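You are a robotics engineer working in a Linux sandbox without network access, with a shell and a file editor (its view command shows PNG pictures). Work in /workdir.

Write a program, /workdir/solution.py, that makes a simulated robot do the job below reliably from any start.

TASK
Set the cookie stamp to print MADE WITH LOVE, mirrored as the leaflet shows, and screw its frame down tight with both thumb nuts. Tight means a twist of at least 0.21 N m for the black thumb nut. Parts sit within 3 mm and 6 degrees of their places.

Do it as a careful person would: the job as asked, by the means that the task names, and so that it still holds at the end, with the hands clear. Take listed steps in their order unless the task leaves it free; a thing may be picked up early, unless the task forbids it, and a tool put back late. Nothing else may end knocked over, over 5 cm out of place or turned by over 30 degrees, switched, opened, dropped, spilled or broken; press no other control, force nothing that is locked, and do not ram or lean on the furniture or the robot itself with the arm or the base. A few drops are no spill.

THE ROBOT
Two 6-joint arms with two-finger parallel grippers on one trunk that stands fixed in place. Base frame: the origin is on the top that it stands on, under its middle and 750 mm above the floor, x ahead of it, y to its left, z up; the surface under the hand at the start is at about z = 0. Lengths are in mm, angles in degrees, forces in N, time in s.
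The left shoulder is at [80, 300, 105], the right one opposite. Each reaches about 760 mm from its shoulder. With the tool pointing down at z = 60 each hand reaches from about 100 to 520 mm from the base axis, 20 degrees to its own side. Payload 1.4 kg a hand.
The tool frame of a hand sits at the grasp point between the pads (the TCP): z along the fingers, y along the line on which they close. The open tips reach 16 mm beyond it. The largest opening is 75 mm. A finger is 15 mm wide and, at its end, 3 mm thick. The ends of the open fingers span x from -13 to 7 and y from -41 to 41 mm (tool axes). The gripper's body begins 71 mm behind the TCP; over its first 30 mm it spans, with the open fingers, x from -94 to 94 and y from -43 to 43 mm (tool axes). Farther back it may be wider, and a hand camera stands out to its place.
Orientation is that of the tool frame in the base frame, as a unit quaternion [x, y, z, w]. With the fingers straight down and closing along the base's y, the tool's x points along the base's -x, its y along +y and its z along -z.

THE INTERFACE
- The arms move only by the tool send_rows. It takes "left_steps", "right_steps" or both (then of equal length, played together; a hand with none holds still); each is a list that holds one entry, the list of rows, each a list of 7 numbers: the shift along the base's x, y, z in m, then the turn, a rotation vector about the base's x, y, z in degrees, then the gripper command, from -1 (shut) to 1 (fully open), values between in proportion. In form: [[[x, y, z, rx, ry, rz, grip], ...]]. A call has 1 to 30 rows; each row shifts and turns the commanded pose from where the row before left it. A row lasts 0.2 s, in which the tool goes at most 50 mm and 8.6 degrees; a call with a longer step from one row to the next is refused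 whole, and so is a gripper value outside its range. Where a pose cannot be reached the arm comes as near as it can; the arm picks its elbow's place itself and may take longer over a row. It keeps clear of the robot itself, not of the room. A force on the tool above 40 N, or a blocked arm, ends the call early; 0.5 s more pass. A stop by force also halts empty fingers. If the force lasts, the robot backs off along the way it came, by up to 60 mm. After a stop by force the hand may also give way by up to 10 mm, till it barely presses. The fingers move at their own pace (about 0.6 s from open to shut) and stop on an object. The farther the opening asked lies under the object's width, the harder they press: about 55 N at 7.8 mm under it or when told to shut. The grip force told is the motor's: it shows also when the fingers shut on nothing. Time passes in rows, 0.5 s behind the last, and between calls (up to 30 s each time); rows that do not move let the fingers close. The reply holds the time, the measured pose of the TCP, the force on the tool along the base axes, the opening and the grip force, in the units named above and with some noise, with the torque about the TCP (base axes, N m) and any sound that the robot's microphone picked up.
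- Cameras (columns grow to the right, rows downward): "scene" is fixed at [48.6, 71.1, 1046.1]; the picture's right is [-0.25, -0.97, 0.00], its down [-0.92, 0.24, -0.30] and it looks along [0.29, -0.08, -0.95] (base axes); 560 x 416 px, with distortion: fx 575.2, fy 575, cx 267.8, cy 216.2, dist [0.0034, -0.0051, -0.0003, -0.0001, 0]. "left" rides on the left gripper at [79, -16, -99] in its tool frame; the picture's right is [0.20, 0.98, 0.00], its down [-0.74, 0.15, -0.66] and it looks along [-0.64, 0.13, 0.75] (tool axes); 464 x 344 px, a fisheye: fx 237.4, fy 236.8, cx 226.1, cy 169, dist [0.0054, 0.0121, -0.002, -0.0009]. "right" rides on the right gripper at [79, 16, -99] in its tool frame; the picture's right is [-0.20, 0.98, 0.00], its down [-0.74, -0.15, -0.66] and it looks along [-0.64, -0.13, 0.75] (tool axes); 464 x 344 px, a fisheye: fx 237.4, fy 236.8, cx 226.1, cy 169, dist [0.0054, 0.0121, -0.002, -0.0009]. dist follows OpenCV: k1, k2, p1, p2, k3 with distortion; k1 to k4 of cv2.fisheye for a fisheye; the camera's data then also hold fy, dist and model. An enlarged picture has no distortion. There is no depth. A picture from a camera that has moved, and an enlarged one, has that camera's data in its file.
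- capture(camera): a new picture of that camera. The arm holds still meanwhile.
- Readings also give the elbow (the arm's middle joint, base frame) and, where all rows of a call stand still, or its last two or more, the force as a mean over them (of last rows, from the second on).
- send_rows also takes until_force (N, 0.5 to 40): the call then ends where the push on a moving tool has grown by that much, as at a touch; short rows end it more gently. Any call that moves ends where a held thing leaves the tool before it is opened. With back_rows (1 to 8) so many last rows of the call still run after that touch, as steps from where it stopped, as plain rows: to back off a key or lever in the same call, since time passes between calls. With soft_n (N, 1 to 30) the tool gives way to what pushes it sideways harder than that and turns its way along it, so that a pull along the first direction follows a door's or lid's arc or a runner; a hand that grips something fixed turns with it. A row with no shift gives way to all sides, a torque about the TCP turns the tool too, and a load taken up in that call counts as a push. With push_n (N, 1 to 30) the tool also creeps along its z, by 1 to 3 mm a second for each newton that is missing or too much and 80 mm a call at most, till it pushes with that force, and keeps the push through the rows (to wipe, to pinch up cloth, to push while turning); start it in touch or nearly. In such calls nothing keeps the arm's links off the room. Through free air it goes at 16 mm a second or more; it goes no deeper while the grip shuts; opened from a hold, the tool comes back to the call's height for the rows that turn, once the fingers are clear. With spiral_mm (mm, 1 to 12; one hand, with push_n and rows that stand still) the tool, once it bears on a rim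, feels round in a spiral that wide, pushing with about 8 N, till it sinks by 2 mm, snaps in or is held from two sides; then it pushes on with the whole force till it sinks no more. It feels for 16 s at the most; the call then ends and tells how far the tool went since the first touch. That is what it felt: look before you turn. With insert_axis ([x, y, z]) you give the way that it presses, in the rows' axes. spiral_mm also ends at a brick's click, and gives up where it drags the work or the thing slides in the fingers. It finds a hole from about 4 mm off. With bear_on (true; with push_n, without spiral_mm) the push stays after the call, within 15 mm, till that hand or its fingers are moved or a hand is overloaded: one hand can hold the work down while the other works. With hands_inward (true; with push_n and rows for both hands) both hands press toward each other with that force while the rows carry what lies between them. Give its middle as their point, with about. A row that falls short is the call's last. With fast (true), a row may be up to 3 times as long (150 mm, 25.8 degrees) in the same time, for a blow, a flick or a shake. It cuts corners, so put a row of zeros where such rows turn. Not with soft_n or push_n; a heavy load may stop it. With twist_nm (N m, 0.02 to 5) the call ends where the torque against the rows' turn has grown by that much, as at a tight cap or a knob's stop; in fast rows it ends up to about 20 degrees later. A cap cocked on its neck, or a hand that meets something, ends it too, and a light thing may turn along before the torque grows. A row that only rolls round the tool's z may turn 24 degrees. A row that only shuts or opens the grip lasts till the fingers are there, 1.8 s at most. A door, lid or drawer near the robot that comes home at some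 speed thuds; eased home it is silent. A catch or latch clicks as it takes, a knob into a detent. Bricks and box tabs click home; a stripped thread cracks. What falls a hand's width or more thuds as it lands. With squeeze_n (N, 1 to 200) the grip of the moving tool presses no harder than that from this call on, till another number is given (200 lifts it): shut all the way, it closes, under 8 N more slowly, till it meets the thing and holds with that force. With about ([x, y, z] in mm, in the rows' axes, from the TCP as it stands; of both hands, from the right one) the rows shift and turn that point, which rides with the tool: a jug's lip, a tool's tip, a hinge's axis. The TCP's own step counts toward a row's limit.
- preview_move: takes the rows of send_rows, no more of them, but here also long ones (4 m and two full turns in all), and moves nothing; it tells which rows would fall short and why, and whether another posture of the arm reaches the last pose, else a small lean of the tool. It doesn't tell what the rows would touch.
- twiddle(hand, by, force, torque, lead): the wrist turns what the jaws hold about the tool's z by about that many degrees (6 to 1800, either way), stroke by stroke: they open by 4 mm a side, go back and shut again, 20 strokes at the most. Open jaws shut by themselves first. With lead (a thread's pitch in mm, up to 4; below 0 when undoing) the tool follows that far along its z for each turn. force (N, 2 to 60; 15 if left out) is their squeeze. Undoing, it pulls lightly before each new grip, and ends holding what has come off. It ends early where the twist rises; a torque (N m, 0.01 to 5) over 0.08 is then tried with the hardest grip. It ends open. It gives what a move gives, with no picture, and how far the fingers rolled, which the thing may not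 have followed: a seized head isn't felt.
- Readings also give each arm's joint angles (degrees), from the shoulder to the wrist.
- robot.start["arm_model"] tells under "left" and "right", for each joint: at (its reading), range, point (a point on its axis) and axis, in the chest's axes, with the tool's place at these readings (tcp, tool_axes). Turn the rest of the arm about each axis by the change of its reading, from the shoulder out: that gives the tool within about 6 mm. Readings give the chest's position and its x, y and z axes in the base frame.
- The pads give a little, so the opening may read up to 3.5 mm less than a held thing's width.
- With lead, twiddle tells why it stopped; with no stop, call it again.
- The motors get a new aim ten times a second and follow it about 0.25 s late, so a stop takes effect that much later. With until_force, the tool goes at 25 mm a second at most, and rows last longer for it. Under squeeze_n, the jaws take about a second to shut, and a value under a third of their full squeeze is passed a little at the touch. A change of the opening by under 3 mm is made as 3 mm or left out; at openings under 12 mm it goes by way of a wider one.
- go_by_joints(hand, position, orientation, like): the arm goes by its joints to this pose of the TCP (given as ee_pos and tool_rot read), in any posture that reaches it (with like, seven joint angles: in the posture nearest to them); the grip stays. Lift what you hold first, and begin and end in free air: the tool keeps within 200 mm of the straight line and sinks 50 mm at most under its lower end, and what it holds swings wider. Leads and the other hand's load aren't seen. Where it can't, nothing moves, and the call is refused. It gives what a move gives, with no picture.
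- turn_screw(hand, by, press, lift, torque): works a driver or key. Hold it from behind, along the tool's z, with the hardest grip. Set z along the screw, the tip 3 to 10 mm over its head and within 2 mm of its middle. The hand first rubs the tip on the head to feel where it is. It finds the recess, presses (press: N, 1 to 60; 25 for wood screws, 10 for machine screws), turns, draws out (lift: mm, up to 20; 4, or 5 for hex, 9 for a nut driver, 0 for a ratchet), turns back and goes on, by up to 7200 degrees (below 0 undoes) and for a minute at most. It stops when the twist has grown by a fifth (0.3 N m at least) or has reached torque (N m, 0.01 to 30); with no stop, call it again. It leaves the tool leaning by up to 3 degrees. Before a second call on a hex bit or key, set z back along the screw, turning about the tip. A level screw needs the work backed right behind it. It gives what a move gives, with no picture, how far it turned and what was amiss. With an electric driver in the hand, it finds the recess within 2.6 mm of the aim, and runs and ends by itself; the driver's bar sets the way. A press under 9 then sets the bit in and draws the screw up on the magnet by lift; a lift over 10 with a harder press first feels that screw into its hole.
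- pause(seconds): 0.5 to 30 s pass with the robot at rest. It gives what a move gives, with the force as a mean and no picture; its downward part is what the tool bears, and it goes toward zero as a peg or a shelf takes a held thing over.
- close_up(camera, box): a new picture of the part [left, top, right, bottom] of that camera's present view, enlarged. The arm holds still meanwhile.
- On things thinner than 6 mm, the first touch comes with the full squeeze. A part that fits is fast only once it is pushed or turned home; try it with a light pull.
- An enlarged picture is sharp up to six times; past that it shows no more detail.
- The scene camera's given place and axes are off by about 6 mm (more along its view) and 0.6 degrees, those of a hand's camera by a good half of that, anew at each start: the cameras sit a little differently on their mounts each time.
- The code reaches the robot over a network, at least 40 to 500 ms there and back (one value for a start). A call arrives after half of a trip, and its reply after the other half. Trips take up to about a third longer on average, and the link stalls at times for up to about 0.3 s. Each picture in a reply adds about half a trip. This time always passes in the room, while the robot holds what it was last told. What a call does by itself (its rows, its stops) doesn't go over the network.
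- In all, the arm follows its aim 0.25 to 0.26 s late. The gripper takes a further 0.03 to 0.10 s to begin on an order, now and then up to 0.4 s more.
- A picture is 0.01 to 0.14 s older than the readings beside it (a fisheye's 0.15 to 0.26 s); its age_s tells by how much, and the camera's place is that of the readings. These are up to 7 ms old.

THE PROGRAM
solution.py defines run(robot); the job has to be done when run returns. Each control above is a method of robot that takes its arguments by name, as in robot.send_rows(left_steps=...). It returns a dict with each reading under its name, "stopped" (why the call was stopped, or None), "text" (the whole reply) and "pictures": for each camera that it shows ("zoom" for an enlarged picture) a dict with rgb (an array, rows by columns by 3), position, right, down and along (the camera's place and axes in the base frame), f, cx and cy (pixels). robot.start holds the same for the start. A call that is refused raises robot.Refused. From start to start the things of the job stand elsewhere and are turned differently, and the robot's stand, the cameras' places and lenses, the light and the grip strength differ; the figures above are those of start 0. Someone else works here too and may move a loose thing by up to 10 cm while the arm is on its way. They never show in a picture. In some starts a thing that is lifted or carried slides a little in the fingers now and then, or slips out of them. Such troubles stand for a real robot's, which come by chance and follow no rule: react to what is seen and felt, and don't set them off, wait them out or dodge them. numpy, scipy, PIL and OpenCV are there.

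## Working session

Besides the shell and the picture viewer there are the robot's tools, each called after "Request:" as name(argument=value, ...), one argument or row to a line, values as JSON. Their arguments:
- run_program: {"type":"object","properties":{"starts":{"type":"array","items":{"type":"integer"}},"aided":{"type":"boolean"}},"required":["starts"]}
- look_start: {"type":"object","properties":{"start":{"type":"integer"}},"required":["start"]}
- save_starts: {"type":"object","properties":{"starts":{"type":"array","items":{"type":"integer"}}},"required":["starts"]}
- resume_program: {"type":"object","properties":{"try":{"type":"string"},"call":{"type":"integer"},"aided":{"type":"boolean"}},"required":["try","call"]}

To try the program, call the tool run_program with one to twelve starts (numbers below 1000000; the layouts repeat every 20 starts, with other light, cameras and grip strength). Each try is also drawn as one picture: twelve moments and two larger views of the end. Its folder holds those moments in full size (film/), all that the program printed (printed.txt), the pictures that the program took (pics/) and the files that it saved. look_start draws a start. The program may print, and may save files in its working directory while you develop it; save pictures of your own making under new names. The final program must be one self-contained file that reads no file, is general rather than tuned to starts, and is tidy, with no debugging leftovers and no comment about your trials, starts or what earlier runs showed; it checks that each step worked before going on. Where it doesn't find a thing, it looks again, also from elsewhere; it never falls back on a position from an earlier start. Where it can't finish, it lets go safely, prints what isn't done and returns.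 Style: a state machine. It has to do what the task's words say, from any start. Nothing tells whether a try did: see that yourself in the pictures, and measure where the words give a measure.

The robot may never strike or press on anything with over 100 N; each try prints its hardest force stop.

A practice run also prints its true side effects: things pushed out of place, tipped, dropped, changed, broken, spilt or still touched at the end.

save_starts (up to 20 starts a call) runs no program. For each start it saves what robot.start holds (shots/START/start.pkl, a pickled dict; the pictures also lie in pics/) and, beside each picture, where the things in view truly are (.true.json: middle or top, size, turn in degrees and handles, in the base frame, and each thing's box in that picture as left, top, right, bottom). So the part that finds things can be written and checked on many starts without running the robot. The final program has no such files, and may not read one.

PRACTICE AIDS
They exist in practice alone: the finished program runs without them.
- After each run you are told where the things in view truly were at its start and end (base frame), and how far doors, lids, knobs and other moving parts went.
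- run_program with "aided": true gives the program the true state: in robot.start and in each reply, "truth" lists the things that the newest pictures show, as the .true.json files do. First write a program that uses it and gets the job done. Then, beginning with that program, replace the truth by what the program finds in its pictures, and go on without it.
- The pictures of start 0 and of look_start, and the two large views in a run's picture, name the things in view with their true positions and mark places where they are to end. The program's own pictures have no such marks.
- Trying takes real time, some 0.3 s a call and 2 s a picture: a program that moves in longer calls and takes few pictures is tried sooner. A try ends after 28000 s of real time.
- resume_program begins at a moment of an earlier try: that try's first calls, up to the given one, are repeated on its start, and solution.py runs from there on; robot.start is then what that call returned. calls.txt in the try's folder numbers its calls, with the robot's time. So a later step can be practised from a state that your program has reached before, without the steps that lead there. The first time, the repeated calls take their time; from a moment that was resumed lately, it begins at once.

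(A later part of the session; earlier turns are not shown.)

```bash
cd /workdir && cat src/50_arm.py src/60_calibration.py
```

```text
# ----------------------------------------------------------------------------------------------
# Moving an arm and looking with its camera
# ----------------------------------------------------------------------------------------------


class Mishap(Exception):
    """A step did not work out. The state that took it looks again and decides how to go on."""


class Replan(Mishap):
    """All is well, but a closer look has shown that the plan won't do."""


class Twisted(Mishap):
    """A turning move ended at the torque that was asked for."""


def camera_pose(picture):
    axes = Rotation.from_matrix(np.array([picture["right"], picture["down"], picture["along"]], float).T)
    return pose(axes.as_matrix(), picture["position"])


class Arm:
    """Poses are true ones, as the calibration has them; angles are as the motors read them."""

    STICTION = np.array([0.38, 1.2, 0.9, 0.76, 0.72, 0.66])  # how far the aim can stray from a joint at rest
    DRAG = np.array([0.3, 1.05, 0.85, 0.72, 0.68, 0.63])  # how far a joint trails its aim after a slide
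    SLIDE = 0.8
    BACKLASH = np.array([0.12, 0.0, 0.0, 0.0, 0.12, 0.12])
    OPEN = 75
    TRAVEL_HEIGHT = 68.0  # of the lowest point of hand and load

    def __init__(self, robot, side):
        self.robot, self.side = robot, side
        self.chain = Chain(robot.start, side)
        self.lens = robot.start["pictures"][side]
        self.read_mount = inv(self.chain.start_tool) @ camera_pose(self.lens)
        self.mount = self.read_mount.copy()
        self.offsets, self.tool_offset = np.zeros(6), np.eye(4)
        self.angles = self.chain.inverse(self.chain.start_tool)
        self.told, self.doubt = self.chain.start_tool, 1.0  # the commanded pose, and how unsure it is
        self.play = np.zeros(6)
        self.opening = self.gap = self.OPEN
        self.load = np.zeros((0, 3))
        self.reply = robot.start

    # Where the arm is and where it can go

    @property
    def tool(self):
        return self.tool_at(self.angles + self.play)

    @property
    def aim(self):
        angles = self.chain.inverse(self.told)
        return self.angles if angles is None else angles

    def tool_at(self, angles):
        return self.chain.forward(angles + self.offsets) @ self.tool_offset

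    def angles_for(self, tool, spare=0.0):
        """The angles for a pose, or None unless they keep so many degrees to spare."""
        angles = self.chain.inverse(tool @ inv(self.tool_offset))
        if angles is None or self.chain.margin(angles - self.offsets) < spare + 1.0:
            return None
        return angles - self.offsets

    def leaning_out(self, tool):
        """The angles for a pose, with the tool leaning outward as far as the wrist needs it."""
        axis = heading(bearing(tool[:2, 3] - self.chain.foot) - 90)
        for lean in np.arange(0, 60, 0.5):
            angles = self.angles_for(pose((turn(*axis * lean) @ tool)[:3, :3], tool[:3, 3]))
            if angles is not None:
                return angles
        raise Mishap(f"the {self.side} arm does not reach that far")

    def outline(self):
        return np.vstack([*hand_points(round(self.gap)), self.load])

    # Calls to the robot

    def call(self, control, **arguments):
        self.reply = reply = getattr(self.robot, control)(**arguments)
        self.gap = reply[f"{self.side}_finger_gap"]
        read = pose(Rotation.from_quat(reply[f"{self.side}_tool_rot"]).as_matrix(), reply[f"{self.side}_ee_pos"])
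        angles = self.chain.inverse(read)
        self.play = np.clip(self.play + self.angles - angles, -self.BACKLASH, self.BACKLASH)
        self.angles = angles
        if reply["stopped"] or "out of reach" in reply["text"] or "push_n" in arguments:
            self.told, self.doubt = read, 30.0
        return reply

    def send(self, aims, **options):
        """Sends the rows that lead the motors' aim through these angles."""
        grip = float(np.clip(2 * self.opening / self.OPEN - 1, -1, 1))
        track = [self.aim]
        for aim in aims:
            aim = np.clip(aim, self.chain.low + 0.2, self.chain.high - 0.2)
            step = difference(self.chain.forward(track[-1]), self.chain.forward(aim))
            count = math.ceil(max(norm(step[:3]) / 46, norm(step[3:]) / 8.2, 1))
            track.extend(np.linspace(track[-1], aim, count + 1)[1:])
        for first in range(1, len(track), 30):
            rows = [[*self.row_to(self.chain.forward(aim)), grip] for aim in track[first:first + 30]]
            reply = self.call("send_rows", **{f"{self.side}_steps": [rows]}, **options)
            if reply["stopped"]:
                kind = Twisted if "torque grew" in reply["stopped"] else Mishap
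                raise kind(f"the {self.side} arm {reply['stopped'].split(';')[0]}")

    def row_to(self, wanted):
        """Moves the commanded pose on by a row, with just the digits that the robot keeps."""
        step = np.round((wanted[:3, 3] - self.told[:3, 3]) / 1000, 4)
        roll = np.round(rotation_vector(wanted @ inv(self.told)), 2)
        self.told = pose((turn(*roll) @ self.told)[:3, :3], self.told[:3, 3] + 1000 * step)
        return step.tolist() + roll.tolist()

    def leading(self, path):
        """Aims that lead the joints through these angles, ahead of them by their friction."""
        aims, lag, turned_at = [], np.clip(self.aim - self.angles, -self.DRAG, self.DRAG), self.angles
        for angles in path:
            moving = np.abs(angles - turned_at) > 0.1
            lag = np.where(moving, np.sign(angles - turned_at) * self.DRAG, lag)
            turned_at = np.where(moving, angles, turned_at)
            if not aims:
                aims.append(self.angles + lag)
            aims.append(angles + lag)
        return aims

    def follow(self, path, rest=2, **options):
        aims = self.leading(path)
        self.send(aims + aims[-1:] * rest, **options)

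    def grip(self, opening, squeeze=200):
        self.opening = opening
        self.send([self.aim] * 3, squeeze_n=squeeze)

    # Short moves

    def steps(self, start, goal, step):
        """Angles from start to goal, so many mm of the tool's way apart."""
        way = difference(self.tool_at(start), self.tool_at(goal))
        return list(np.linspace(start, goal, math.ceil(max(norm(way[:3]) / step, norm(way[3:]) / 6, 1)) + 1)[1:])

    def above(self, angles, rise):
        return self.leaning_out(raised(self.tool_at(angles), rise))

    def swung(self, angles, point, height):
        """The angles with only the shoulder turned, till a point of the tool is at that height."""
        angles = angles.copy()
        for _ in range(3):
            x, y, z = apply(self.tool_at(angles), point)
            angles[1] += math.degrees((z - height) / (norm([x, y] - self.chain.foot) - self.chain.shoulder[0]))
        return angles

    def lift(self, rise):
        self.follow(self.steps(self.angles, self.above(self.angles, rise), 7))

    def ease(self):
        """Takes the aim back to where the joints are, so that they press no more."""
        self.send([self.angles])

    def touch_down(self, point, height):
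        """Swings a point of the tool down toward that height, and tells the height that it got to."""
        self.follow(self.steps(self.angles, self.swung(self.angles, point, height), 2.5))
        reached = apply(self.tool, point)[2]
        self.ease()
        return reached

    def settle(self, goal, rise):
        """Comes down to these angles from so many mm above them.

        The joints stick and slip in small moves, but end alike after a longer slide. So those that
        the way down hardly turns first back off and come again. What is still missing afterward
        tells where the aim really lies, and the next try is the better for it.
        """
        top = self.above(goal, rise)
        sliding = np.abs(goal - top) > self.SLIDE
        outward = np.where(np.abs(goal - self.chain.high) < 45, 1, -1)
        sense = np.where(sliding, np.sign(goal - top), outward)
        goal, push = goal + sense * self.BACKLASH, sense * self.DRAG
        top = np.where(sliding, top, goal)
        ready = top + push * np.where(sliding, 0.6, 1)
        backed = np.where(sliding, ready, top - push - sense * self.SLIDE)
        self.send(self.leading(self.steps(self.angles, top, 10)) + [backed, backed, (backed + 3 * ready) / 4, ready, ready]
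                  + [angles + push for angles in self.steps(top, goal, 6)] + [goal + push, goal + push, goal])
        miss = norm(difference(self.tool_at(goal), self.tool_at(self.angles))[:3])
        trust = self.doubt / (self.doubt + 1)
        plausible = min(1.0, 2.5 * math.sqrt(self.doubt + 1) / (miss + 0.01))
        self.told, self.doubt = self.chain.forward(goal + trust * plausible * (self.angles - goal)), trust + 0.5

    # Long moves

    def way_up(self, angles, outline):
        """Angles that take the hand from these straight up to the travelling height."""
        way, tool = [angles], self.tool_at(angles)
        while apply(self.tool_at(way[-1]), outline)[:, 2].min() < self.TRAVEL_HEIGHT:
            way.append(self.leaning_out(shift(0, 0, 12 * len(way)) @ tool))
        return way

    def way_across(self, stations, outline):
        """Angles through the stations, with the shoulder lifted where the hand would sink."""
        way = []
        for a, b in zip(stations, stations[1:]):
            span = np.abs(b - a)
            count = math.ceil(max(span[:3].max() / (3.5 if len(self.load) else 5), span[3:].max() / 7.5, 1))
            for angles in np.linspace(a, b, count + 1)[1:]:
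                for _ in range(3):
                    points = apply(self.tool_at(angles), outline)
                    lowest = points[points[:, 2].argmin()]
                    missing = max(0.0, self.TRAVEL_HEIGHT - lowest[2])
                    angles[1] -= math.degrees(missing / norm(lowest[:2] - self.chain.foot))
                way.append(angles)
        return way

    def travel(self, goal, tall):
        """Goes up, across and down to these angles, keeping clear of the tall obstacles."""
        outline = self.outline()
        up, down = self.way_up(self.angles, outline), self.way_up(goal, outline)[::-1]
        drawn_in = [np.r_[angles[0], -85, 85, 80, 0, angles[5]] for angles in (up[-1], down[0])]
        ends = min(tall.clearance(apply(self.tool_at(angles), outline)) for angles in (up[-1], down[0]))
        for detour in ([], [np.mean(drawn_in, axis=0)], drawn_in):
            across = self.way_across([up[-1], *detour, down[0]], outline)
            if min(tall.clearance(apply(self.tool_at(angles), outline)) for angles in across) > min(15, ends - 2):
                break
        self.follow(up[1:] + across + down[1:], rest=3)
        self.doubt = max(self.doubt, 3.0)

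    # Pictures

    def view_of(self, picture):
        tool = self.tool
        blockers = [apply(tool, piece) for piece in Fingers(self.gap).pieces + [prism(rectangle(58, 62, -36, 0), -90, -58)]]
        return View(picture, tool @ self.mount, blockers)

    def look(self, points=None):
        """A picture of all that the camera sees, or an enlarged one of these points."""
        if points is None:
            picture = self.robot.capture(camera=self.side)["pictures"][self.side]
        else:
            whole = View(self.lens, self.tool @ self.mount)
            pixels = np.clip(whole.project(points), 0, whole.size)
            half = np.maximum(np.ptp(pixels, axis=0) / 2, 36)
            middle = np.clip((pixels.min(axis=0) + pixels.max(axis=0)) / 2, half, whole.size - half)
            box = [int(x) for x in np.r_[middle - half, middle + half]]
            picture = self.robot.close_up(camera=self.side, box=box)["pictures"]["zoom"]
        return self.view_of(picture)

    def viewpoints(self, point, distances, tall, slant=15):
        """Angles at which the camera sees a point from such distances, by slant off the tool's z."""
        eye, outline = self.mount[:3, 3], self.outline()
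        outward = bearing(point[:2] - self.chain.foot)
        for distance in distances:
            target = eye * [1, 0, 1] + turn(0, -slant, 0)[:3, 2] * distance
            for azimuth in range(-105, 106, 35):
                for lean in (0, 12, 24, 36, 48):
                    axes = turn(*heading(outward - 90) * lean) @ spin(outward + azimuth) @ DOWN
                    tool = shift(*point) @ axes @ shift(*-target)
                    angles = self.angles_for(tool, 2)
                    if angles is not None:
                        points = apply(tool, outline)
                        if points[:, 2].min() > self.TRAVEL_HEIGHT - 10 and tall.clearance(points) > 25:
                            yield angles

# ----------------------------------------------------------------------------------------------
# Calibration: the fingertips tell where the camera sits, the block what the joints are off by
# ----------------------------------------------------------------------------------------------

FINGERTIPS = np.array([[7, y, z] for y in (-48, 48) for z in (-8, 26)])


def find_mount(arm, views):
    """Fits the fingers to pictures whose cameras are given in the tool's axes."""
    guesses = [shift(0, y, z) for y in (0, -5, 5) for z in (-3, -10, 4)]
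    best = best_fit(views, Fingers(arm.gap), guesses, [10] * 3 + [0.01] * 3, (6, 4, 2, 1, 0.5, 0.5), prior=np.eye(4))
    if best.support > 0.7:
        arm.mount = inv(best.pose) @ arm.read_mount
    return best.support > 0.7


def solve_offsets(sightings, mounts, block):
    """Corrects the arms so that all their sightings agree on one level block, and returns its pose.

    A sighting is an arm, its angles and the block's pose in the axes of its camera.
    """
    spread = np.r_[[2.5] * 6, [0.35] * 3, [1.5] * 3]
    tip = shift(7, 0, Fingers.TIP)

    def adopt(values):
        for (arm, mount), own in zip(mounts.items(), values[3:].reshape(-1, 12)):
            arm.offsets, arm.tool_offset = own[:6], shift(*own[9:])
            arm.mount = tip @ turn(*own[6:9]) @ inv(tip) @ mount
        return shift(*values[:2], Block.HEIGHT) @ spin(values[2])

    def misfit(values):
        place = adopt(values)
        errors = [difference(place, arm.tool_at(angles) @ arm.mount @ seen) / [0.5, 0.5, 0.5, 0.15, 0.15, 0.15]
                  for arm, angles, seen in sightings]
        return np.r_[np.ravel(errors), (values[3:].reshape(-1, 12) / spread).ravel()]

    start = np.r_[block[:2, 3], yaw_of(block), np.zeros(12 * len(mounts))]
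    rough = least_squares(misfit, start, max_nfev=6).x
    return adopt(least_squares(misfit, rough, loss="soft_l1", f_scale=2.0, max_nfev=8).x)


def spread_out(choices, count):
    """So many of these angles, as unlike each other as can be, in the order of their roll."""
    weighted = np.array(choices) * [2, 1, 1, 1, 1.5, 0.6]
    chosen = [int(np.argmin([abs(sum(angles[1:4]) - 90) + 0.1 * abs(angles[5]) for angles in choices]))]
    while len(chosen) < min(count, len(choices)):
        chosen.append(int(norm(weighted[:, None] - weighted[chosen], axis=2).min(axis=1).argmax()))
    return sorted((choices[i] for i in chosen), key=lambda angles: angles[5])
```

```bash
cd /workdir && cat src/65_finding.py src/70_cell.py
```

```text
# ----------------------------------------------------------------------------------------------
# Finding things in pictures
# ----------------------------------------------------------------------------------------------

BLOCK, FRAME, NUT, LEAFLET = Block(), Frame(), Nut(), Leaflet()
TILES = {letter: Tile(letter) for letter in [None, *Tile.STROKES]}
COARSE, FINE = (5, 3.5, 2, 1.2, 0.7, 0.5), (2, 1.2, 0.7, 0.5)


@dataclass(eq=False)
class Thing:
    shape: object
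    pose: np.ndarray

    @property
    def hulls(self):
        return [apply(self.pose, solid) for solid in self.shape.solids]

    @property
    def points(self):
        return np.vstack(self.hulls)

    @property
    def middle(self):
        return (self.points.min(axis=0) + self.points.max(axis=0)) / 2

    def surroundings(self, margin):
        return self.middle + prism(rectangle(1, 1), -1, 1) * (np.ptp(self.points, axis=0) / 2 + margin)


def resting(shape, axes, point):
    """The pose with these axes in which a shape stands on that point."""
    thing = Thing(shape, pose(axes[:3, :3]))
    return pose(axes[:3, :3], np.asarray(point) - [*thing.middle[:2], thing.points[:, 2].min()])


def patches(view, mask, areas, block):
    """Points on the table or the block, in those patches of a mask that no known thing explains."""
    mask = cv2.morphologyEx((mask & ~view.blocked(4.0)).astype(np.uint8), cv2.MORPH_OPEN, np.ones((3, 3), np.uint8))
    _, _, stats, middles = cv2.connectedComponentsWithStats(mask)
    for size, middle in zip(stats[1:, cv2.CC_STAT_AREA], middles[1:]):
        point = view.on_level(middle, Block.HEIGHT + 12)
        if np.any(np.abs(apply(inv(block), point)[:2]) > Block.OUTLINE[2]):
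            point = view.on_level(middle, 14)
        steep = view.eye[2] - point[2] > 0.45 * norm(view.eye - point)
        if steep and 100 < point[0] < 640 and abs(point[1]) < 620 and areas[0] < size / view.scale(point) ** 2 < areas[1]:
            yield point


def pink_patches(view, block, least=70):
    mask = cv2.morphologyEx((view.share(PINK) > 0.2).astype(np.uint8), cv2.MORPH_CLOSE, np.ones((3, 3), np.uint8))
    return patches(view, mask > 0, (least, 4000), block)


def black_patches(view, block):
    brightness = view.rgb.max(axis=2)
    pockets = [apply(block, prism(pocket, 0)) for pocket in Block.FIGURE[:-1]]
    return patches(view.masked(pockets), brightness < 0.5 * np.median(brightness[~view.blocked()]), (200, 2500), block)


def find_flat(views, shape, figure, centre, half, depth=0.0):
    """Fits a level shape whose figure lies at the height of centre, so far above its origin."""
    guesses = [shift(0, 0, -depth) @ guess for guess in search_flat(views, figure, np.array(centre, float), half)]
    return best_fit(views, shape, guesses, [15, 15, 1, 0.3, 0.3, 5], (8, 5, 3, 2))


def find_leaflet(views):
    """The leaflet is the large sheet that is whiter than what lies around its outline."""
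    axes = turn(0, Leaflet.LEAN, 0)
    places = np.array([[x, y, 0] for x in range(420, 620, 4) for y in range(-250, 201, 10)], float)

    def border(grow):
        half = Leaflet.HALF_WIDTH + grow
        return apply(axes, [[0, y, -grow] for y in range(-200, 201, 16)]
                     + [[0, y, z] for y in (-half, half) for z in range(15, 200, 20)])

    score = 0
    for view in views:
        whiteness, clear = np.log(view.rgb.min(axis=2) + 20), (~view.blocked(2.0)).astype(np.float32)
        inner, outer = (view.project(places[:, None] + border(grow)) for grow in (-6, 6))
        seen = view.contains(inner) * view.contains(outer) * view.sample(clear, inner) * view.sample(clear, outer)
        score = score + (seen * np.clip(view.sample(whiteness, inner) - view.sample(whiteness, outer), -0.2, 0.2)).sum(axis=1)
    return fit_shape(views, LEAFLET, shift(*places[score.argmax()]) @ axes, [8, 10, 0.5, 0.3, 1, 2], (8, 5, 3))


def tile_guesses(view, point):
    """For each way to rest, the poses near a point in which a tile covers the most pink."""
    step, half, radius = 0.8, 44, 28
    pink, known = view.from_above(np.clip((view.share(PINK) - 0.08) / 0.25, 0, 1), point, half, step)
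    votes = (2 * cv2.morphologyEx(pink, cv2.MORPH_CLOSE, np.ones((7, 7), np.uint8)) - 1) * known
    ray = (point - view.eye) / (point - view.eye)[2]
    for rest, period in ((0, 180), (1, 360), (3, 360), (5, 180)):
        found = []
        for yaw in range(0, period, 15):
            place = resting(TILES[None], spin(yaw) @ Tile.RESTS[rest], point - [0, 0, 12])
            stencil = np.zeros((2 * radius + 1, 2 * radius + 1), np.float32)
            for solid in (Tile.FOOT, Tile.HEAD):
                offsets = apply(place, solid) - point
                corners = np.round((offsets - ray * offsets[:, 2:])[:, :2] / step + radius).astype(np.int32)
                cv2.fillConvexPoly(stencil, cv2.convexHull(corners), 1)
            stencil = 1.5 * stencil - 0.5 * cv2.dilate(stencil, np.ones((5, 5), np.uint8))
            _, score, _, corner = cv2.minMaxLoc(cv2.matchTemplate(votes, stencil, cv2.TM_CCORR))
            found.append((score, shift(*(np.array(corner) + radius) * step - half, 0) @ place))
        yield [place for _, place in sorted(found, key=lambda item: -item[0])[:period // 60]]


def read_letter(view, place):
    """The upright tile whose letter matches the picture, or None if none does so clearly."""
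    zone = (paint(view, [(Tile.FACE, 1)], place)[0] > 0) & ~view.blocked()
    if zone.sum() < 150:
        return None
    shades = np.array([0, 0, 0, 0, 0, 0.45, 1], np.float32)
    matches = []
    for letter in Tile.STROKES:
        for yaw in range(0, TILES[letter].SYMMETRY, 180):
            tile = Thing(TILES[letter], place @ spin(yaw))
            labels = paint(view, tile.shape.parts(apply(inv(tile.pose), view.eye)), tile.pose)[0]
            drawn, seen = (image[zone & (labels > 0)] for image in (cv2.GaussianBlur(shades[labels], (0, 0), 1.2), view.rgb[..., 1]))
            matches.append((np.mean((drawn - drawn.mean()) * seen) / (drawn.std() * seen.std() + 1e-6), tile))
    (second, _), (first, tile) = sorted(matches, key=lambda item: item[0])[-2:]
    return tile if first > 0.8 and first - second > 0.04 else None


def find_upright_tile(view, point):
    fit = best_fit([view], TILES[None], next(tile_guesses(view, point)), [6, 6, 4, 1.5, 1.5, 12], COARSE, 0.9)
    tile = read_letter(view, fit.pose) if fit.support > 0.6 else None
    if tile:
        tile.pose = fit_shape([view], tile.shape, tile.pose, [3, 3, 3, 1.5, 1.5, 5], FINE).pose
    return tile


def agreed_pose(views, shape, guesses, sigma):
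    """The fit that holds up best in all the pictures, though their cameras be a little off."""
    best = Fit(np.eye(4), 0.0, 0)
    for guess in guesses:
        joint = fit_shape(views, shape, fit_shape(views[:1], shape, guess, sigma, COARSE).pose, sigma, COARSE[:4], guess)
        support = np.mean([fit_shape([view], shape, joint.pose, [2, 2, 1, 1, 1, 1], FINE).support for view in views])
        best = max(best, Fit(joint.pose, support, joint.count), key=lambda fit: fit.support)
    return best


def nut_guesses(point):
    """A nut lies flat or upside down, leans on an edge or stands on its rim."""
    flat = [spin(yaw) @ turn(flip, 0, 0) for flip in (0, 180) for yaw in (0, 20, 40)]
    leaning = [spin(azimuth) @ turn(0, 40, 0) for azimuth in range(0, 360, 45)]
    standing = [spin(azimuth) @ turn(0, 90, 0) @ spin(30) for azimuth in range(0, 360, 45)]
    return [shift(*point) @ axes @ shift(0, 0, 6) for axes in flat + leaning + standing]


# ----------------------------------------------------------------------------------------------
# The workplace: both arms, and what is known of the things on the table
# ----------------------------------------------------------------------------------------------


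class Workplace:
    TABLE = (np.eye(4), prism(rectangle(900, 900), -50, 0))
    TRUNK = (np.eye(4), prism(rectangle(45, 45), 0, 900))
    NEAREST_LEAFLET = (shift(470, 0, 0) @ turn(0, Leaflet.LEAN, 0), prism(rectangle(40, 900, 40, 0), 0, Leaflet.LENGTH))

    def __init__(self, robot):
        self.left, self.right = self.arms = [Arm(robot, side) for side in ("left", "right")]
        self.arm = None  # the one at work; the other is parked
        self.things = []
        self.doubted = []  # points at which an unknown thing seemed to lie
        self.body = [(shift(*arm.chain.foot, 0), prism(rectangle(45, 45), 0, 190)) for arm in self.arms] + [self.TRUNK]
        self.carried = self.held = self.grasp = None  # the thing in the hand, its pose there, and the grasp

    def every(self, kind):
        return [thing for thing in self.things if thing.shape is kind or type(thing.shape) is kind]

    def one(self, kind):
        return next(iter(self.every(kind)), None)

    @property
    def block(self):
        return self.one(BLOCK)

    def on_block(self, thing):
        x, y, z = apply(inv(self.block.pose), thing.middle)
        return thing not in (self.block, self.carried) and abs(x) < 110 and abs(y) < 62.5 and z > -5

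    def take(self, thing, grasp, held):
        self.carried, self.grasp, self.held = thing, grasp, held
        self.arm.load = apply(held, np.vstack(thing.shape.solids)) if thing else np.zeros((0, 3))

    def forget(self, thing):
        self.things = [other for other in self.things if other is not thing]

    def move_block(self, place):
        change = place @ inv(self.block.pose)
        for thing in [self.block, *filter(self.on_block, self.things)]:
            thing.pose = change @ thing.pose

    def obstacles(self, *apart_from):
        return Obstacles([self.TABLE, *self.body] + [(thing.pose, solid) for thing in self.things
                                                     if thing not in apart_from for solid in thing.shape.solids])

    @property
    def tall(self):
        leaflet = self.one(LEAFLET)
        return Obstacles([(leaflet.pose, Leaflet.solids[0]) if leaflet else self.NEAREST_LEAFLET, *self.body])

    # Going places

    def park(self, arm):
        arm.travel(np.array([20 if arm is self.left else -20, -90, 80, 85, 0, 0.0]), self.tall)

    def use(self, arm):
        if arm is not self.arm:
            self.park(self.right if arm is self.left else self.left)
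            self.arm = arm
        return arm

    def nearer_arm(self, point):
        if self.carried:
            return self.arm
        return min(self.arms, key=lambda arm: norm(point[:2] - arm.chain.foot) - 60 * (arm is self.arm))

    def visit(self, point, distances, slants=(15,), unlike=()):
        """Brings a camera to see a point: from above, or from as far as can be from some views."""
        arm = self.use(self.nearer_arm(point))

        def merit(angles):
            eye = (arm.tool_at(angles) @ arm.mount)[:3, 3]
            sight = (eye - point) / norm(eye - point)
            novelty = min((norm(sight - (view.eye - point) / norm(view.eye - point)) for view in unlike), default=0)
            return sight[2] + novelty - norm(eye - point) / 600 - np.abs(angles - arm.angles).max() / 1500

        choices = [angles for slant in slants for angles in arm.viewpoints(point, distances, self.tall, slant)]
        if not choices:
            raise Mishap(f"no camera gets a view of {np.round(point)}")
        arm.travel(max(choices, key=merit), self.tall)

    # Looking

    def look(self, points=None):
        if self.carried:
            self.carried.pose = self.arm.tool @ self.held
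        return self.arm.look(points)

    def unexplained(self, view):
        """The view with all known parts masked."""
        return view.masked([hull for thing in self.things if not isinstance(thing.shape, (Slab, Leaflet, Block))
                            for hull in thing.hulls])

    def screened(self, view, points, *apart_from):
        """The view with the known things masked that may stand between the camera and some points."""
        hulls, level = [], (points[:, 2].min() + points[:, 2].max()) / 2
        for thing in (thing for thing in self.things if thing not in apart_from):
            local = apply(inv(thing.pose), np.vstack([points, view.eye]))
            for solid, hull in zip(thing.shape.solids, thing.hulls):
                beside = np.maximum(local.min(axis=0) - solid.max(axis=0), solid.min(axis=0) - local.max(axis=0))
                if beside.max() < -3.5 and hull[:, 2].max() > level + 2:
                    hulls.append(hull)
        return view.masked(hulls)

    def look_at(self, thing, margin):
        """An enlarged picture of a thing, and its shape as far as the block lets it show."""
        if thing is self.carried:
            thing.pose = self.arm.tool @ self.held
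        sunk = isinstance(thing.shape, Tile) and self.on_block(thing)
        shape = Tile(thing.shape.letter, sunk=True) if sunk else thing.shape
        view = self.look(thing.surroundings(margin))
        return self.screened(view, Thing(shape, thing.pose).points, thing), shape

    def measure(self, thing, stray=4.0):
        """Fits a thing that lies about where it is thought to be. Tells whether it was seen there."""
        view, shape = self.look_at(thing, 6 + 3 * stray)
        guesses = [shift(x, y, 0) @ thing.pose
                   for x, y in [(0, 0), *circle(1.2 * stray, corners=6), *circle(2.6 * stray, corners=12)]]
        fit = best_fit([view], shape, guesses, [2 * stray, 2 * stray, 2.5, 2.5, 2.5, 8], COARSE, 0.75)
        if fit.support < 0.5 or fit.count < 25:
            return False
        thing.pose = fit.pose
        return True

    def measure_neighbours(self, thing, before):
        """Brings the tiles around a thing that was just measured into line with it."""
        step = thing.pose[:3, 3] - before[:3, 3]
        for other in self.every(Tile):
            if other is not thing and not self.on_block(other) and apart(other.pose, thing.pose) < 75:
                other.pose = shift(*step) @ other.pose
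                if apart(other.pose, thing.pose) < 42:
                    self.measure(other, 2.0)

    def measure_block(self):
        """Fits the block to a picture of it, which takes out what the arm is off by in this posture."""
        block = self.block
        view = self.look(apply(block.pose, prism(Block.OUTLINE, -10, 0)))
        view = self.screened(view, block.points, block)
        level = shift(*block.pose[:2, 3], Block.HEIGHT) @ spin(yaw_of(block.pose))
        fit = best_fit([view], BLOCK, [block.pose, level], [4, 4, 2, 0.5, 0.5, 2], COARSE, 0.8, prior=level)
        if fit.support < 0.6:
            raise Mishap("the block is not where it was")
        self.move_block(fit.pose)

    def measure_held(self, afresh=False):
        """Fits the thing in the hand; the pads keep it from turning or shifting across them."""
        thing, tool = self.carried, self.arm.tool
        view, shape = self.look_at(thing, 10)
        fit = fit_shape([view], shape, tool @ self.held, [0.3] * 3 + [0.5] * 3, FINE)
        if afresh or fit.support < 0.72:
            slides = [np.eye(4), shift(0, 0, 4), shift(4, 0, 0), shift(-4, 0, 0), turn(0, 15, 0), turn(0, -15, 0)]
            free = best_fit([view], shape, [tool @ slide @ self.held for slide in slides], [3, 1, 2, 1.5, 6, 1.5],
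                            COARSE[1:], 0.7, axes=tool[:3, :3])
            fit = free if afresh or free.support > fit.support + 0.08 else fit
        if fit.support < 0.45:
            raise Mishap(f"the {thing.shape.name} is not seen in the fingers")
        self.take(thing, self.grasp, inv(tool) @ fit.pose)
        thing.pose = fit.pose

    def check_room(self, point, radius):
        """Makes sure that no tile has come to lie unnoticed where the hand is about to go down."""
        view = self.unexplained(self.look(point + prism(rectangle(radius + 15, radius + 15), 0)))
        for patch in pink_patches(view, self.block.pose, 220):
            if norm((patch - point)[:2]) < radius and all(norm(patch - other) > 15 for other in self.doubted):
                self.doubted.append(patch)
                raise Mishap("something lies where the table was free")
```

```bash
cd /workdir && cat src/75_planning.py src/80_survey.py
```

```text
# ----------------------------------------------------------------------------------------------
# Choosing how to take a thing: straight to its place, or by way of a free spot on the table
# ----------------------------------------------------------------------------------------------

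NEVER = math.inf
JAW_ROOM = 4.5  # mm on each side of a thing as the open fingers come down


def opening_for(grasp):
    return max(13, round(grasp.width + 2 * JAW_ROOM))


def release_lean(axes, held):
    """The turn by which a held thing still leans when it is let go so as to tip into these axes.

    The hand can't tilt far above the table. None where the thing would not tip the right way.
    """
    tool = axes @ inv(held)
    tilt = math.degrees(math.atan2(tool[2, 0], -tool[2, 2]))
    lean = np.clip(tilt, -42, 36) - tilt
    return tool[:3, 1] * lean if abs(tool[2, 1]) < 0.25 and abs(lean) < 27 else None


class Planner:
    """Weighs the ways to bring a thing to one of some target poses. Costs are lower where it is easier."""

    def __init__(self, place, thing, targets):
        self.place, self.thing, self.targets = place, thing, targets
        self.start, self.obstacles = thing.pose, place.obstacles(thing)
        self.grasps = thing.shape.grasps
        self.insertion, self.onward, self.righting = map(cache, (self.insertion, self.onward, self.righting))

    def hand_cost(self, arm, tool, grasp, least_room=1.2):
        if tool[2, 2] > -0.7 or abs(tool[2, 1]) > 0.45:
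            return NEVER
        angles = arm.angles_for(tool, least_room - 0.5)
        if angles is None:
            return NEVER
        fingers, body = hand_points(opening_for(grasp))
        room = min(self.obstacles.clearance(apply(tool, fingers)), self.obstacles.clearance(apply(tool, body)) - 8)
        if room > least_room:
            room = min(room, self.obstacles.clearance(apply(tool, hand_points(round(grasp.width))[0])))
        if room <= least_room:
            return NEVER
        stretched = max(0.0, 12 - arm.chain.margin(angles)) + 2 * max(0.0, 38 - angles[2])
        return 30 / room + 0.5 * stretched + 0.2 * lean_of(tool @ DOWN) + 30 * abs(tool[2, 1])

    def insertion_at(self, arm, grasp, held):
        """Cost and target for setting the thing into its place when it is held like this."""
        choices = [(self.hand_cost(arm, target @ inv(held), grasp), target) for target in self.targets if grasp.exact]
        return min(choices, key=lambda choice: choice[0], default=(NEVER, None))

    def insertion(self, arm, grasp):
        return self.insertion_at(arm, grasp, inv(grasp.tool))[0]

    def direct(self, start):
        """Cost, arm and grasp for taking the thing from that pose straight to its place."""
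        choices = [(self.insertion(arm, grasp) + self.hand_cost(arm, start @ grasp.tool, grasp), arm, grasp)
                   for arm in self.place.arms for grasp in self.grasps if self.insertion(arm, grasp) < NEVER]
        return min(choices, key=lambda choice: choice[0], default=(NEVER, None, None))

    @cached_property
    def spots(self):
        """Some free spots on the table that both arms reach."""
        radius = np.ptp(np.vstack(self.thing.shape.solids), axis=0).max() / 2
        ring = np.vstack([prism(circle(share * radius + 18 * share), 3) for share in (0.3, 1)])
        others = Obstacles([(thing.pose, solid) for thing in self.place.things if thing is not self.thing
                            for solid in thing.shape.solids])
        grid = sorted((np.array([x, y, 0.0]) for x in range(165, 330, 25) for y in range(-260, 261, 40)),
                      key=lambda spot: norm(spot[:2] - (200, 0)))
        return list(itertools.islice((spot for spot in grid if others.clearance(spot + ring) > 8), 4))

    def lying(self, rest, spot, yaw):
        return resting(self.thing.shape, spin(yaw) @ self.thing.shape.RESTS[rest], self.spots[spot])

    def righting(self, rest):
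        """The grasps with which the thing can be turned from this way of lying toward upright."""
        rests = self.thing.shape.RESTS
        return [grasp for grasp in self.grasps for axes in rests
                if axes[2, 2] > rests[rest][2, 2] + 0.5 and release_lean(axes, inv(grasp.tool)) is not None]

    def onward(self, rest, spot, yaw):
        """What it will cost to go on once the thing is put down like this."""
        start = self.lying(rest, spot, yaw)
        if rest == 0:
            return min(self.direct(start)[0], 200) if self.targets else 0
        picks = [self.hand_cost(arm, start @ grasp.tool, grasp) for arm in self.place.arms for grasp in self.righting(rest)]
        return 300 * round(1 - start[2, 2]) + min([200, *picks])

    def put_down(self, arm, grasp, held):
        """Cost, tool pose and the thing's pose afterward, for the best way to put it on a free spot."""
        best = (NEVER, None, None)
        for rest, axes in enumerate(self.thing.shape.RESTS):
            lean = release_lean(axes, held)
            if lean is None or best[0] < 300:
                continue
            for spot, yaw in itertools.product(range(len(self.spots)), range(0, 360, 30)):
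                tool = resting(self.thing.shape, spin(yaw) @ turn(*lean) @ axes, self.spots[spot]) @ inv(held)
                cost = self.hand_cost(arm, tool, grasp) + norm(lean) + spot
                if cost < best[0] and cost + self.onward(rest, spot, yaw) < best[0]:
                    best = (cost + self.onward(rest, spot, yaw), tool, self.lying(rest, spot, yaw))
        return best

    def pick(self):
        """Cost, arm and grasp to begin with."""
        best = self.direct(self.start)
        if best[0] > 45:
            picks = sorted(((self.hand_cost(arm, self.start @ grasp.tool, grasp), arm, grasp)
                            for arm in self.place.arms for grasp in self.grasps), key=lambda choice: choice[0])
            for cost, arm, grasp in picks:
                if cost + 40 < best[0]:
                    total = cost + 20 + self.put_down(arm, grasp, inv(grasp.tool))[0]
                    best = min(best, (total, arm, grasp), key=lambda choice: choice[0])
        return best


# ----------------------------------------------------------------------------------------------
# Surveying the table
# ----------------------------------------------------------------------------------------------

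TILE_SIDE = [(300, 110), (430, 60), (430, 320), (290, 340)]
FRAME_SIDE = [(290, -110), (430, -150), (430, -380), (280, -390)]


def overviews(place, spots, round_number=0):
    """Wide pictures of these spots; each round looks from somewhat else."""
    views = []
    for x, y in spots:
        point = np.array([x, y, 0.0]) + heading(110 * round_number) * 45 * (round_number > 0)
        place.visit(point, (270, 310), slants=(24,))
        views.append(place.look())
    return views


def sight_block(view, like, shape=BLOCK):
    """The block's pose in one picture, turned nearest to the given one; None unless it is clear."""
    along = [like @ shift(x, 0, 0) for x in (0, -21.5, 21.5)]
    fit = best_fit([view], shape, along, [20, 20, 20, 5, 5, 5], (8, 5, 3, 1.5, 0.8, 0.5), 0.88)
    if fit.support < 0.88:
        found = [nearest_turn(guess, like, 180) for guess in search_flat([view], Block.FIGURE, like[:3, 3], 260)]
        guesses = [fit.pose @ shift(x, 0, 0) for x in (0, -21.5, 21.5)] + found
        fit = best_fit([view], shape, guesses, [20, 20, 20, 5, 5, 5], (8, 5, 3, 1.5, 0.8, 0.5), 0.88)
    return nearest_turn(fit.pose, like, 180) if fit.support > 0.8 and fit.count > 120 else None


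def find_block(place, like):
    load = [apply(inv(like), hull) for thing in place.things if place.on_block(thing) for hull in thing.hulls]
    for round_number, spot in itertools.product(range(3), [like[:2, 3], (330, 60), (330, -180)]):
        view, = overviews(place, [spot], round_number)
        found = sight_block(view.masked(place.carried.hulls if place.carried else []), like, Block(load))
        if found is not None:
            return shift(*found[:2, 3], Block.HEIGHT) @ spin(yaw_of(found))
    raise Mishap("the block is not found")


def calibrate(place):
    """Looks at the block from many postures of each arm, and at the fingertips on the way."""
    block = find_block(place, shift(330, -60, Block.HEIGHT) @ spin(-90))
    sightings, mounts = [], {}
    for arm in sorted(place.arms, key=lambda arm: arm is not place.arm):
        place.use(arm)
        tips, own = [], []
        for angles in spread_out(list(arm.viewpoints(block[:3, 3], (170, 210, 260), place.tall)), 9):
            arm.travel(angles, place.tall)
            if arm not in mounts:
                tips.append(arm.look(apply(arm.tool, FINGERTIPS)))
                tips[-1].camera, tips[-1].blockers = arm.read_mount, []
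                if len(tips) > 1 and find_mount(arm, tips):
                    mounts[arm] = arm.mount.copy()
            view = arm.look(apply(block, prism(rectangle(130, 85), 0)))
            seen = sight_block(view, block)
            if seen is not None:
                own.append((arm, arm.angles + arm.play, inv(view.camera) @ seen))
        if arm not in mounts or len(own) < 5:
            raise Mishap(f"the {arm.side} arm could not be calibrated")
        sightings += own
        block = solve_offsets(sightings, mounts, block)
    place.things = [Thing(BLOCK, nearest_turn(block, spin(-90), 180))]


def note_flat(place, fit, shape):
    """Takes a found tray, board, leaflet or frame into what is known."""
    if fit.support > 0.3 and not place.one(shape):
        place.things.append(Thing(shape, fit.pose))


def open_spots(place, views, find_patches, tried):
    """Points of patches that are neither a known thing, nor print on the leaflet, nor looked at before."""
    leaflet = place.one(LEAFLET)
    for view in views:
        for point in find_patches(place.unexplained(view), place.block.pose):
            through, across, _ = apply(inv(leaflet.pose), point) if leaflet else (-1, 0, 0)
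            if (through < 0 or abs(across) > Leaflet.HALF_WIDTH + 5) and all(norm(point - other) > 9 for other in tried):
                yield point


def close_view(place, point, unlike=()):
    place.visit(point, (170, 200, 240), slants=(15, 30) if unlike else (15,), unlike=unlike)
    return place.look(point + prism(rectangle(26, 26), -14, 14))


def examine_tile(place, point):
    views = []
    for _ in range(3):
        views.append(place.unexplained(close_view(place, point, views)))
        tile = find_upright_tile(views[-1], point)
        if tile:
            return tile
    guesses = [guess for group in tile_guesses(views[0], point) for guess in group]
    fit = agreed_pose(views, TILES[None], guesses, [6, 6, 4, 6, 6, 12])
    if fit.support < 0.55:
        return None
    readings = [read_letter(view, fit.pose) for view in views if lean_of(fit.pose) < 45]
    return next(filter(None, readings), Thing(TILES[None], fit.pose))


def examine_nut(place, point):
    views = []
    for _ in range(2):
        views.append(place.unexplained(close_view(place, point, views)))
    fit = agreed_pose(views, NUT, nut_guesses(point), [10, 10, 6, 10, 10, 20])
    return Thing(NUT, fit.pose) if fit.support > 0.45 else None


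def examine_all(place, views, find_patches, examine, enough=lambda: False):
    """Has a close look at each patch in turn, the nearest first, till all are explained."""
    tried = []
    while not enough() and len(tried) < 40:
        points = list(open_spots(place, views, find_patches, tried))
        if not points:
            return
        tried.append(min(points, key=lambda point: norm(point - place.arm.tool[:3, 3])))
        thing = examine(place, tried[-1])
        if thing and all(norm(thing.middle - other.middle) > 12 for other in place.every(type(thing.shape))):
            place.things.append(thing)


def find_tiles(place, views):
    examine_all(place, views, pink_patches, examine_tile)


def find_nuts(place, views):
    examine_all(place, views, black_patches, examine_nut, lambda: len(place.every(NUT)) == 2)


def find_frame(place, views, centre):
    for guess in search_flat([place.unexplained(view) for view in views], Frame.FIGURE, np.r_[centre, 12.0], 330):
        if place.one(FRAME) or guess[0, 3] > 560:
            continue
        place.visit(guess[:3, 3], (200, 240, 280))
        view = place.unexplained(place.look(Thing(FRAME, guess).surroundings(20)))
        guesses = [guess] + [other for height in (12, 38)
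                             for other in search_flat([view], Frame.FIGURE, np.r_[guess[:2, 3], height], 110, 2)]
        fit = best_fit([view], FRAME, guesses, [15, 15, 10, 5, 5, 5], (6, 4, 2, 1, 0.6), 0.85)
        if fit.support > 0.68:
            note_flat(place, fit, FRAME)


def survey_tiles(place, round_number):
    """Looks for the tray, the leaflet and the tiles."""
    views = overviews(place, TILE_SIDE + FRAME_SIDE[:2] * (round_number > 0), round_number)
    masked = [place.unexplained(view).masked(place.block.hulls) for view in views]
    note_flat(place, find_flat(masked, TRAY, [TRAY.outline], (360, 240, TRAY.height), 330, TRAY.height), TRAY)
    tray = [hull for thing in place.every(TRAY) for hull in thing.hulls]
    note_flat(place, find_leaflet([view.masked(tray) for view in masked]), LEAFLET)
    find_tiles(place, views)


def survey_fittings(place, round_number):
    """Looks for the board, the frame and the thumb nuts."""
    views = overviews(place, FRAME_SIDE + TILE_SIDE[:2] * (round_number > 0), round_number)
    masked = [place.unexplained(view).masked(place.block.hulls) for view in views]
    note_flat(place, find_flat(masked, BOARD, [BOARD.outline], (370, -330, BOARD.height), 300, BOARD.height), BOARD)
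    find_frame(place, views if round_number else masked, (370, -260))
    find_nuts(place, views)


def inspect_block(place, things):
    """Measures things on the block from above, and forgets those that aren't seen from any side."""
    views = []
    while things and len(views) < 3:
        place.visit(place.block.pose[:3, 3], (200, 240), slants=(15, 30), unlike=views)
        place.measure_block()
        views.append(place.look())
        things = [thing for thing in things if not place.measure(thing, 1.5)]
    for thing in things:
        place.forget(thing)
```

```bash
cd /workdir && cat src/85_handling.py
```

```text
# ----------------------------------------------------------------------------------------------
# Picking up, putting down and setting in
# ----------------------------------------------------------------------------------------------

RUN_UP = 15.0  # mm from which the hand comes down to a pose that it has to hit well


def reach(arm, tool):
    angles = arm.angles_for(tool, -0.5)
    if angles is None:
        raise Mishap(f"the {arm.side} arm does not reach the pose")
    return angles


def hover(place, angles, rise):
    """Travels to so many mm above these angles and settles there."""
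    arm = place.arm
    goal = arm.above(angles, rise)
    arm.travel(arm.above(goal, RUN_UP), place.tall)
    arm.settle(goal, RUN_UP)


def close_in(place, thing, stance):
    """Brings the open fingers around a thing, to the tool pose that stance gives for it.

    Returns the height from which they came down.
    """
    arm = place.arm
    rise = thing.points[:, 2].max() + 12 - apply(stance(), hand_points(arm.opening)[0])[:, 2].min()
    mapped = thing.pose
    for _ in range(3):
        before = thing.pose
        hover(place, reach(arm, stance()), rise)
        if place.on_block(thing):
            place.measure_block()
        if not place.measure(thing):
            place.forget(thing)
            raise Mishap(f"the {thing.shape.name} is not where it was")
        if apart(before, thing.pose) < 6:
            break
    if not place.on_block(thing):
        place.measure_neighbours(thing, mapped)
        place.check_room(stance()[:3, 3], 40)
    if Planner(place, thing, []).hand_cost(arm, stance(), Grasp(None, arm.opening - 2 * JAW_ROOM, False), 0.5) == NEVER:
        raise Replan(f"the {thing.shape.name} needs another grasp")
    for attempt in range(5):
        arm.settle(reach(arm, stance()), rise)
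        if norm(difference(arm.tool, stance())[:3]) < 1.6 + 0.4 * attempt:
            return rise
    raise Mishap(f"the fingers do not get around the {thing.shape.name}")


def pick_up(place, arm, thing, grasp):
    place.use(arm).opening = opening_for(grasp)
    rise = close_in(place, thing, lambda: thing.pose @ grasp.tool)
    arm.grip(0, thing.shape.SQUEEZE)
    if not 0.6 * grasp.width < arm.gap < grasp.width + 4:
        gap = arm.gap
        arm.grip(opening_for(grasp))
        raise Mishap(f"the fingers closed to {gap} mm on the {thing.shape.name}")
    slip = difference(thing.pose @ grasp.tool, arm.tool) * [1, 0, 1, 0, 1, 0]
    place.take(thing, grasp, inv(grasp.tool @ displacement(slip)))
    arm.lift(rise + 8)
    place.measure_held(afresh=True)


def let_go(place, rise):
    arm = place.arm
    place.carried.pose = arm.tool @ place.held
    arm.grip(max(opening_for(place.grasp), round(arm.gap + 2 * JAW_ROOM)))
    place.take(None, None, None)
    arm.lift(rise)


def put_down(place, planner):
    """Puts the carried thing on a free spot of the table and has a look at how it came to lie."""
    arm, thing = place.arm, place.carried
    cost, tool, after = planner.put_down(arm, place.grasp, place.held)
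    if cost == NEVER:
        raise Mishap(f"there is no way to put the {thing.shape.name} down")
    hover(place, reach(arm, tool), 26)
    place.check_room(after[:3, 3], 35)
    arm.settle(reach(arm, shift(0, 0, 4) @ tool), 22)
    arm.touch_down(place.held[:3, 3], (tool @ place.held)[2, 3] - 3)
    let_go(place, 28)
    thing.pose = after
    if lean_of(planner.start) < 30 and place.measure(thing):
        return
    place.forget(thing)
    examine = {Tile: examine_tile, Nut: examine_nut}.get(type(thing.shape))
    found = examine and examine(place, thing.middle)
    if not found:
        raise Mishap(f"the {thing.shape.name} is not where it was put")
    place.things.append(found)


def set_down_blindly(place, planner):
    """Lets the carried thing go just above a free spot, however it may sit in the fingers."""
    arm, thing = place.arm, place.carried
    spot = planner.spots[0]
    yaws = bearing(spot[:2] - arm.chain.foot) + np.array([90, -90, 45, -45, 0])
    tools = [pinch(spot + [0, 0, 22], yaw, 0, 0) for yaw in yaws]
    hover(place, reach(arm, min(tools, key=lambda tool: planner.hand_cost(arm, tool, place.grasp))), 15)
    arm.touch_down([0, 0, Fingers.TIP], 8)
    let_go(place, 28)
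    place.forget(thing)


def line_up(place, seat, entry, rise):
    """Brings the carried thing over its seat, which is given in the block's axes.

    It enters so many mm above the seat. Only the shoulder has to turn from here to there, so the
    other joints, which can't make small moves, stay as they are.
    """
    arm = place.arm

    def gate():
        return place.block.pose @ shift(0, 0, entry) @ seat

    def entering(angles, height=0.0):
        return arm.swung(angles, place.held[:3, 3], gate()[2, 3] + height)

    hover(place, reach(arm, gate() @ inv(place.held)), rise)
    for attempt in range(8):
        place.measure_held(afresh=attempt == 0)
        place.measure_block()
        landing = arm.tool_at(entering(arm.angles + arm.play)) @ place.held
        probes = np.vstack(place.carried.shape.solids)
        miss = norm((apply(landing, probes) - apply(gate(), probes))[:, :2], axis=1).max()
        if attempt > 0 and miss < 0.85 + 0.15 * attempt:
            return
        arm.settle(entering(reach(arm, gate() @ inv(place.held)), 7), RUN_UP)
    raise Mishap(f"the {place.carried.shape.name} could not be lined up")


def set_in(place, seat):
    """Lowers the carried thing into its seat, and lets go only once it has sunk in."""
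    arm, thing = place.arm, place.carried
    entry, rise, inside, home = thing.shape.WAY_IN
    for _ in range(4):
        line_up(place, seat, entry, rise)
        floor = (place.block.pose @ seat)[2, 3]
        if arm.touch_down(place.held[:3, 3], floor + inside - 5) < floor + inside:
            break
    else:
        raise Mishap(f"the {thing.shape.name} does not go in")
    if home < inside - 6:
        arm.follow(arm.steps(arm.angles, reach(arm, place.block.pose @ seat @ inv(place.held)), 2))
    let_go(place, 26)
    thing.pose = place.block.pose @ shift(0, 0, home) @ seat
    place.measure_block()
    if not place.measure(thing, 2.0):
        place.forget(thing)
        raise Mishap(f"the {thing.shape.name} is not seen in its place")


# ----------------------------------------------------------------------------------------------
# Screwing a thumb nut down, stroke by stroke
# ----------------------------------------------------------------------------------------------


class Screwing:
    OPENING = 40
    SNUG, TIGHT = 0.15, 0.36  # N m beyond the joints' friction; 0.21 is asked for

    def __init__(self, place, nut):
        self.place, self.nut = place, nut
        _, self.arm, self.tilt, self.first, self.last = min(self.ranges(), key=lambda choice: choice[0], default=[None] * 5)
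        if not self.arm:
            raise Mishap("no hand has room to turn the thumb nut")

    @property
    def height(self):
        """Of the nut's hub above the frame."""
        return apply(inv(self.place.block.pose), self.nut.pose[:3, 3])[2] - Frame.THICKNESS - Nut.HEIGHT

    def tool(self, yaw, tilt, sunk=0.0):
        return shift(*self.nut.pose[:3, 3]) @ pinch((0, 0, -4 - sunk), yaw, tilt, 4.5)

    def ranges(self):
        """Cost, arm, tilt, first and last yaw of each range through which a hand can turn the nut."""
        planner, wide = Planner(self.place, self.nut, []), Grasp(None, self.OPENING - 2 * JAW_ROOM, False)
        for arm, tilt in itertools.product(self.place.arms, (0, -10, -20, 10)):
            costs = [max(planner.hand_cost(arm, self.tool(-yaw, tilt, sunk), wide, 3) for sunk in (0, self.height))
                     for yaw in range(0, 360, 10)]
            for start, span in itertools.product(range(36), (60, 120, 180)):
                stretch = np.take(costs, range(start, start + span // 10 + 2), mode="wrap")
                if stretch.max() < NEVER:
                    yield stretch.mean() + 4000 / span, arm, tilt, -10 * start - 5, -10 * start - 5 - span

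    def start_yaw(self):
        """The first yaw in the range at which the fingers meet two hollows of the knob."""
        return self.first + wrap(yaw_of(self.nut.pose) - self.first + 25, 60) - 25

    def stance(self):
        return self.tool(self.start_yaw(), self.tilt)

    def turn_nut(self, by, step, squeeze, **options):
        """Grips the nut, turns it and opens again. Tells whether the torque asked for came up."""
        arm = self.arm
        axis = apply(inv(arm.tool), self.nut.pose[:3, 3]) * [1, 0, 1]
        arm.grip(0, squeeze)
        if abs(arm.gap - Nut.WIDTH) > 4:
            raise Mishap("the fingers missed the thumb nut")
        start, centre, reached = arm.tool, apply(arm.tool, axis), False
        try:
            arm.follow([reach(arm, shift(*centre - [0, 0, 2]) @ spin(-angle) @ shift(*-centre) @ start)
                        for angle in np.linspace(0, by, math.ceil(by / step) + 1)[1:]], rest=1, **options)
        except Twisted:
            reached = True
        turned = wrap(yaw_of(start) - yaw_of(arm.tool) - 90) + 90
        self.nut.pose = self.nut.pose @ spin(-turned)
        arm.ease()
        arm.grip(self.OPENING)
        return reached, turned

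    def go_back(self, yaw):
        """Takes the open fingers from this yaw back around the nut, and looks at it."""
        arm, place, goal = self.arm, self.place, self.start_yaw()
        arm.follow([reach(arm, self.tool(angle, self.tilt))
                    for angle in np.linspace(yaw, goal, math.ceil(abs(goal - yaw) / 7.5) + 2)[1:]], rest=1)
        place.measure_block()
        if not place.measure(self.nut, 2.0) or norm(difference(arm.tool, self.stance())[:3]) > 4:
            close_in(place, self.nut, self.stance)

    def run(self):
        self.place.use(self.arm).opening = self.OPENING
        close_in(self.place, self.nut, self.stance)
        snug, push, turns = False, 8, 0.0
        for _ in range(70):
            yaw = self.start_yaw()
            if snug and yaw - self.last > 36:
                tight, turned = self.turn_nut(36, 1.3, 200, twist_nm=self.TIGHT, push_n=push)
                if tight:
                    self.arm.lift(26)
                    return
                push = min(20, push + 6)
            else:
                reached, turned = self.turn_nut(yaw - self.last, 7.5, 8, twist_nm=self.SNUG)
                snug = reached and self.height < 2.5
            self.go_back(yaw - turned)
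            turns += turned / 360
            if turns > 16 or (turns > 5 and self.height > 5):
                break
        raise Mishap("the thumb nut does not get tight")
```

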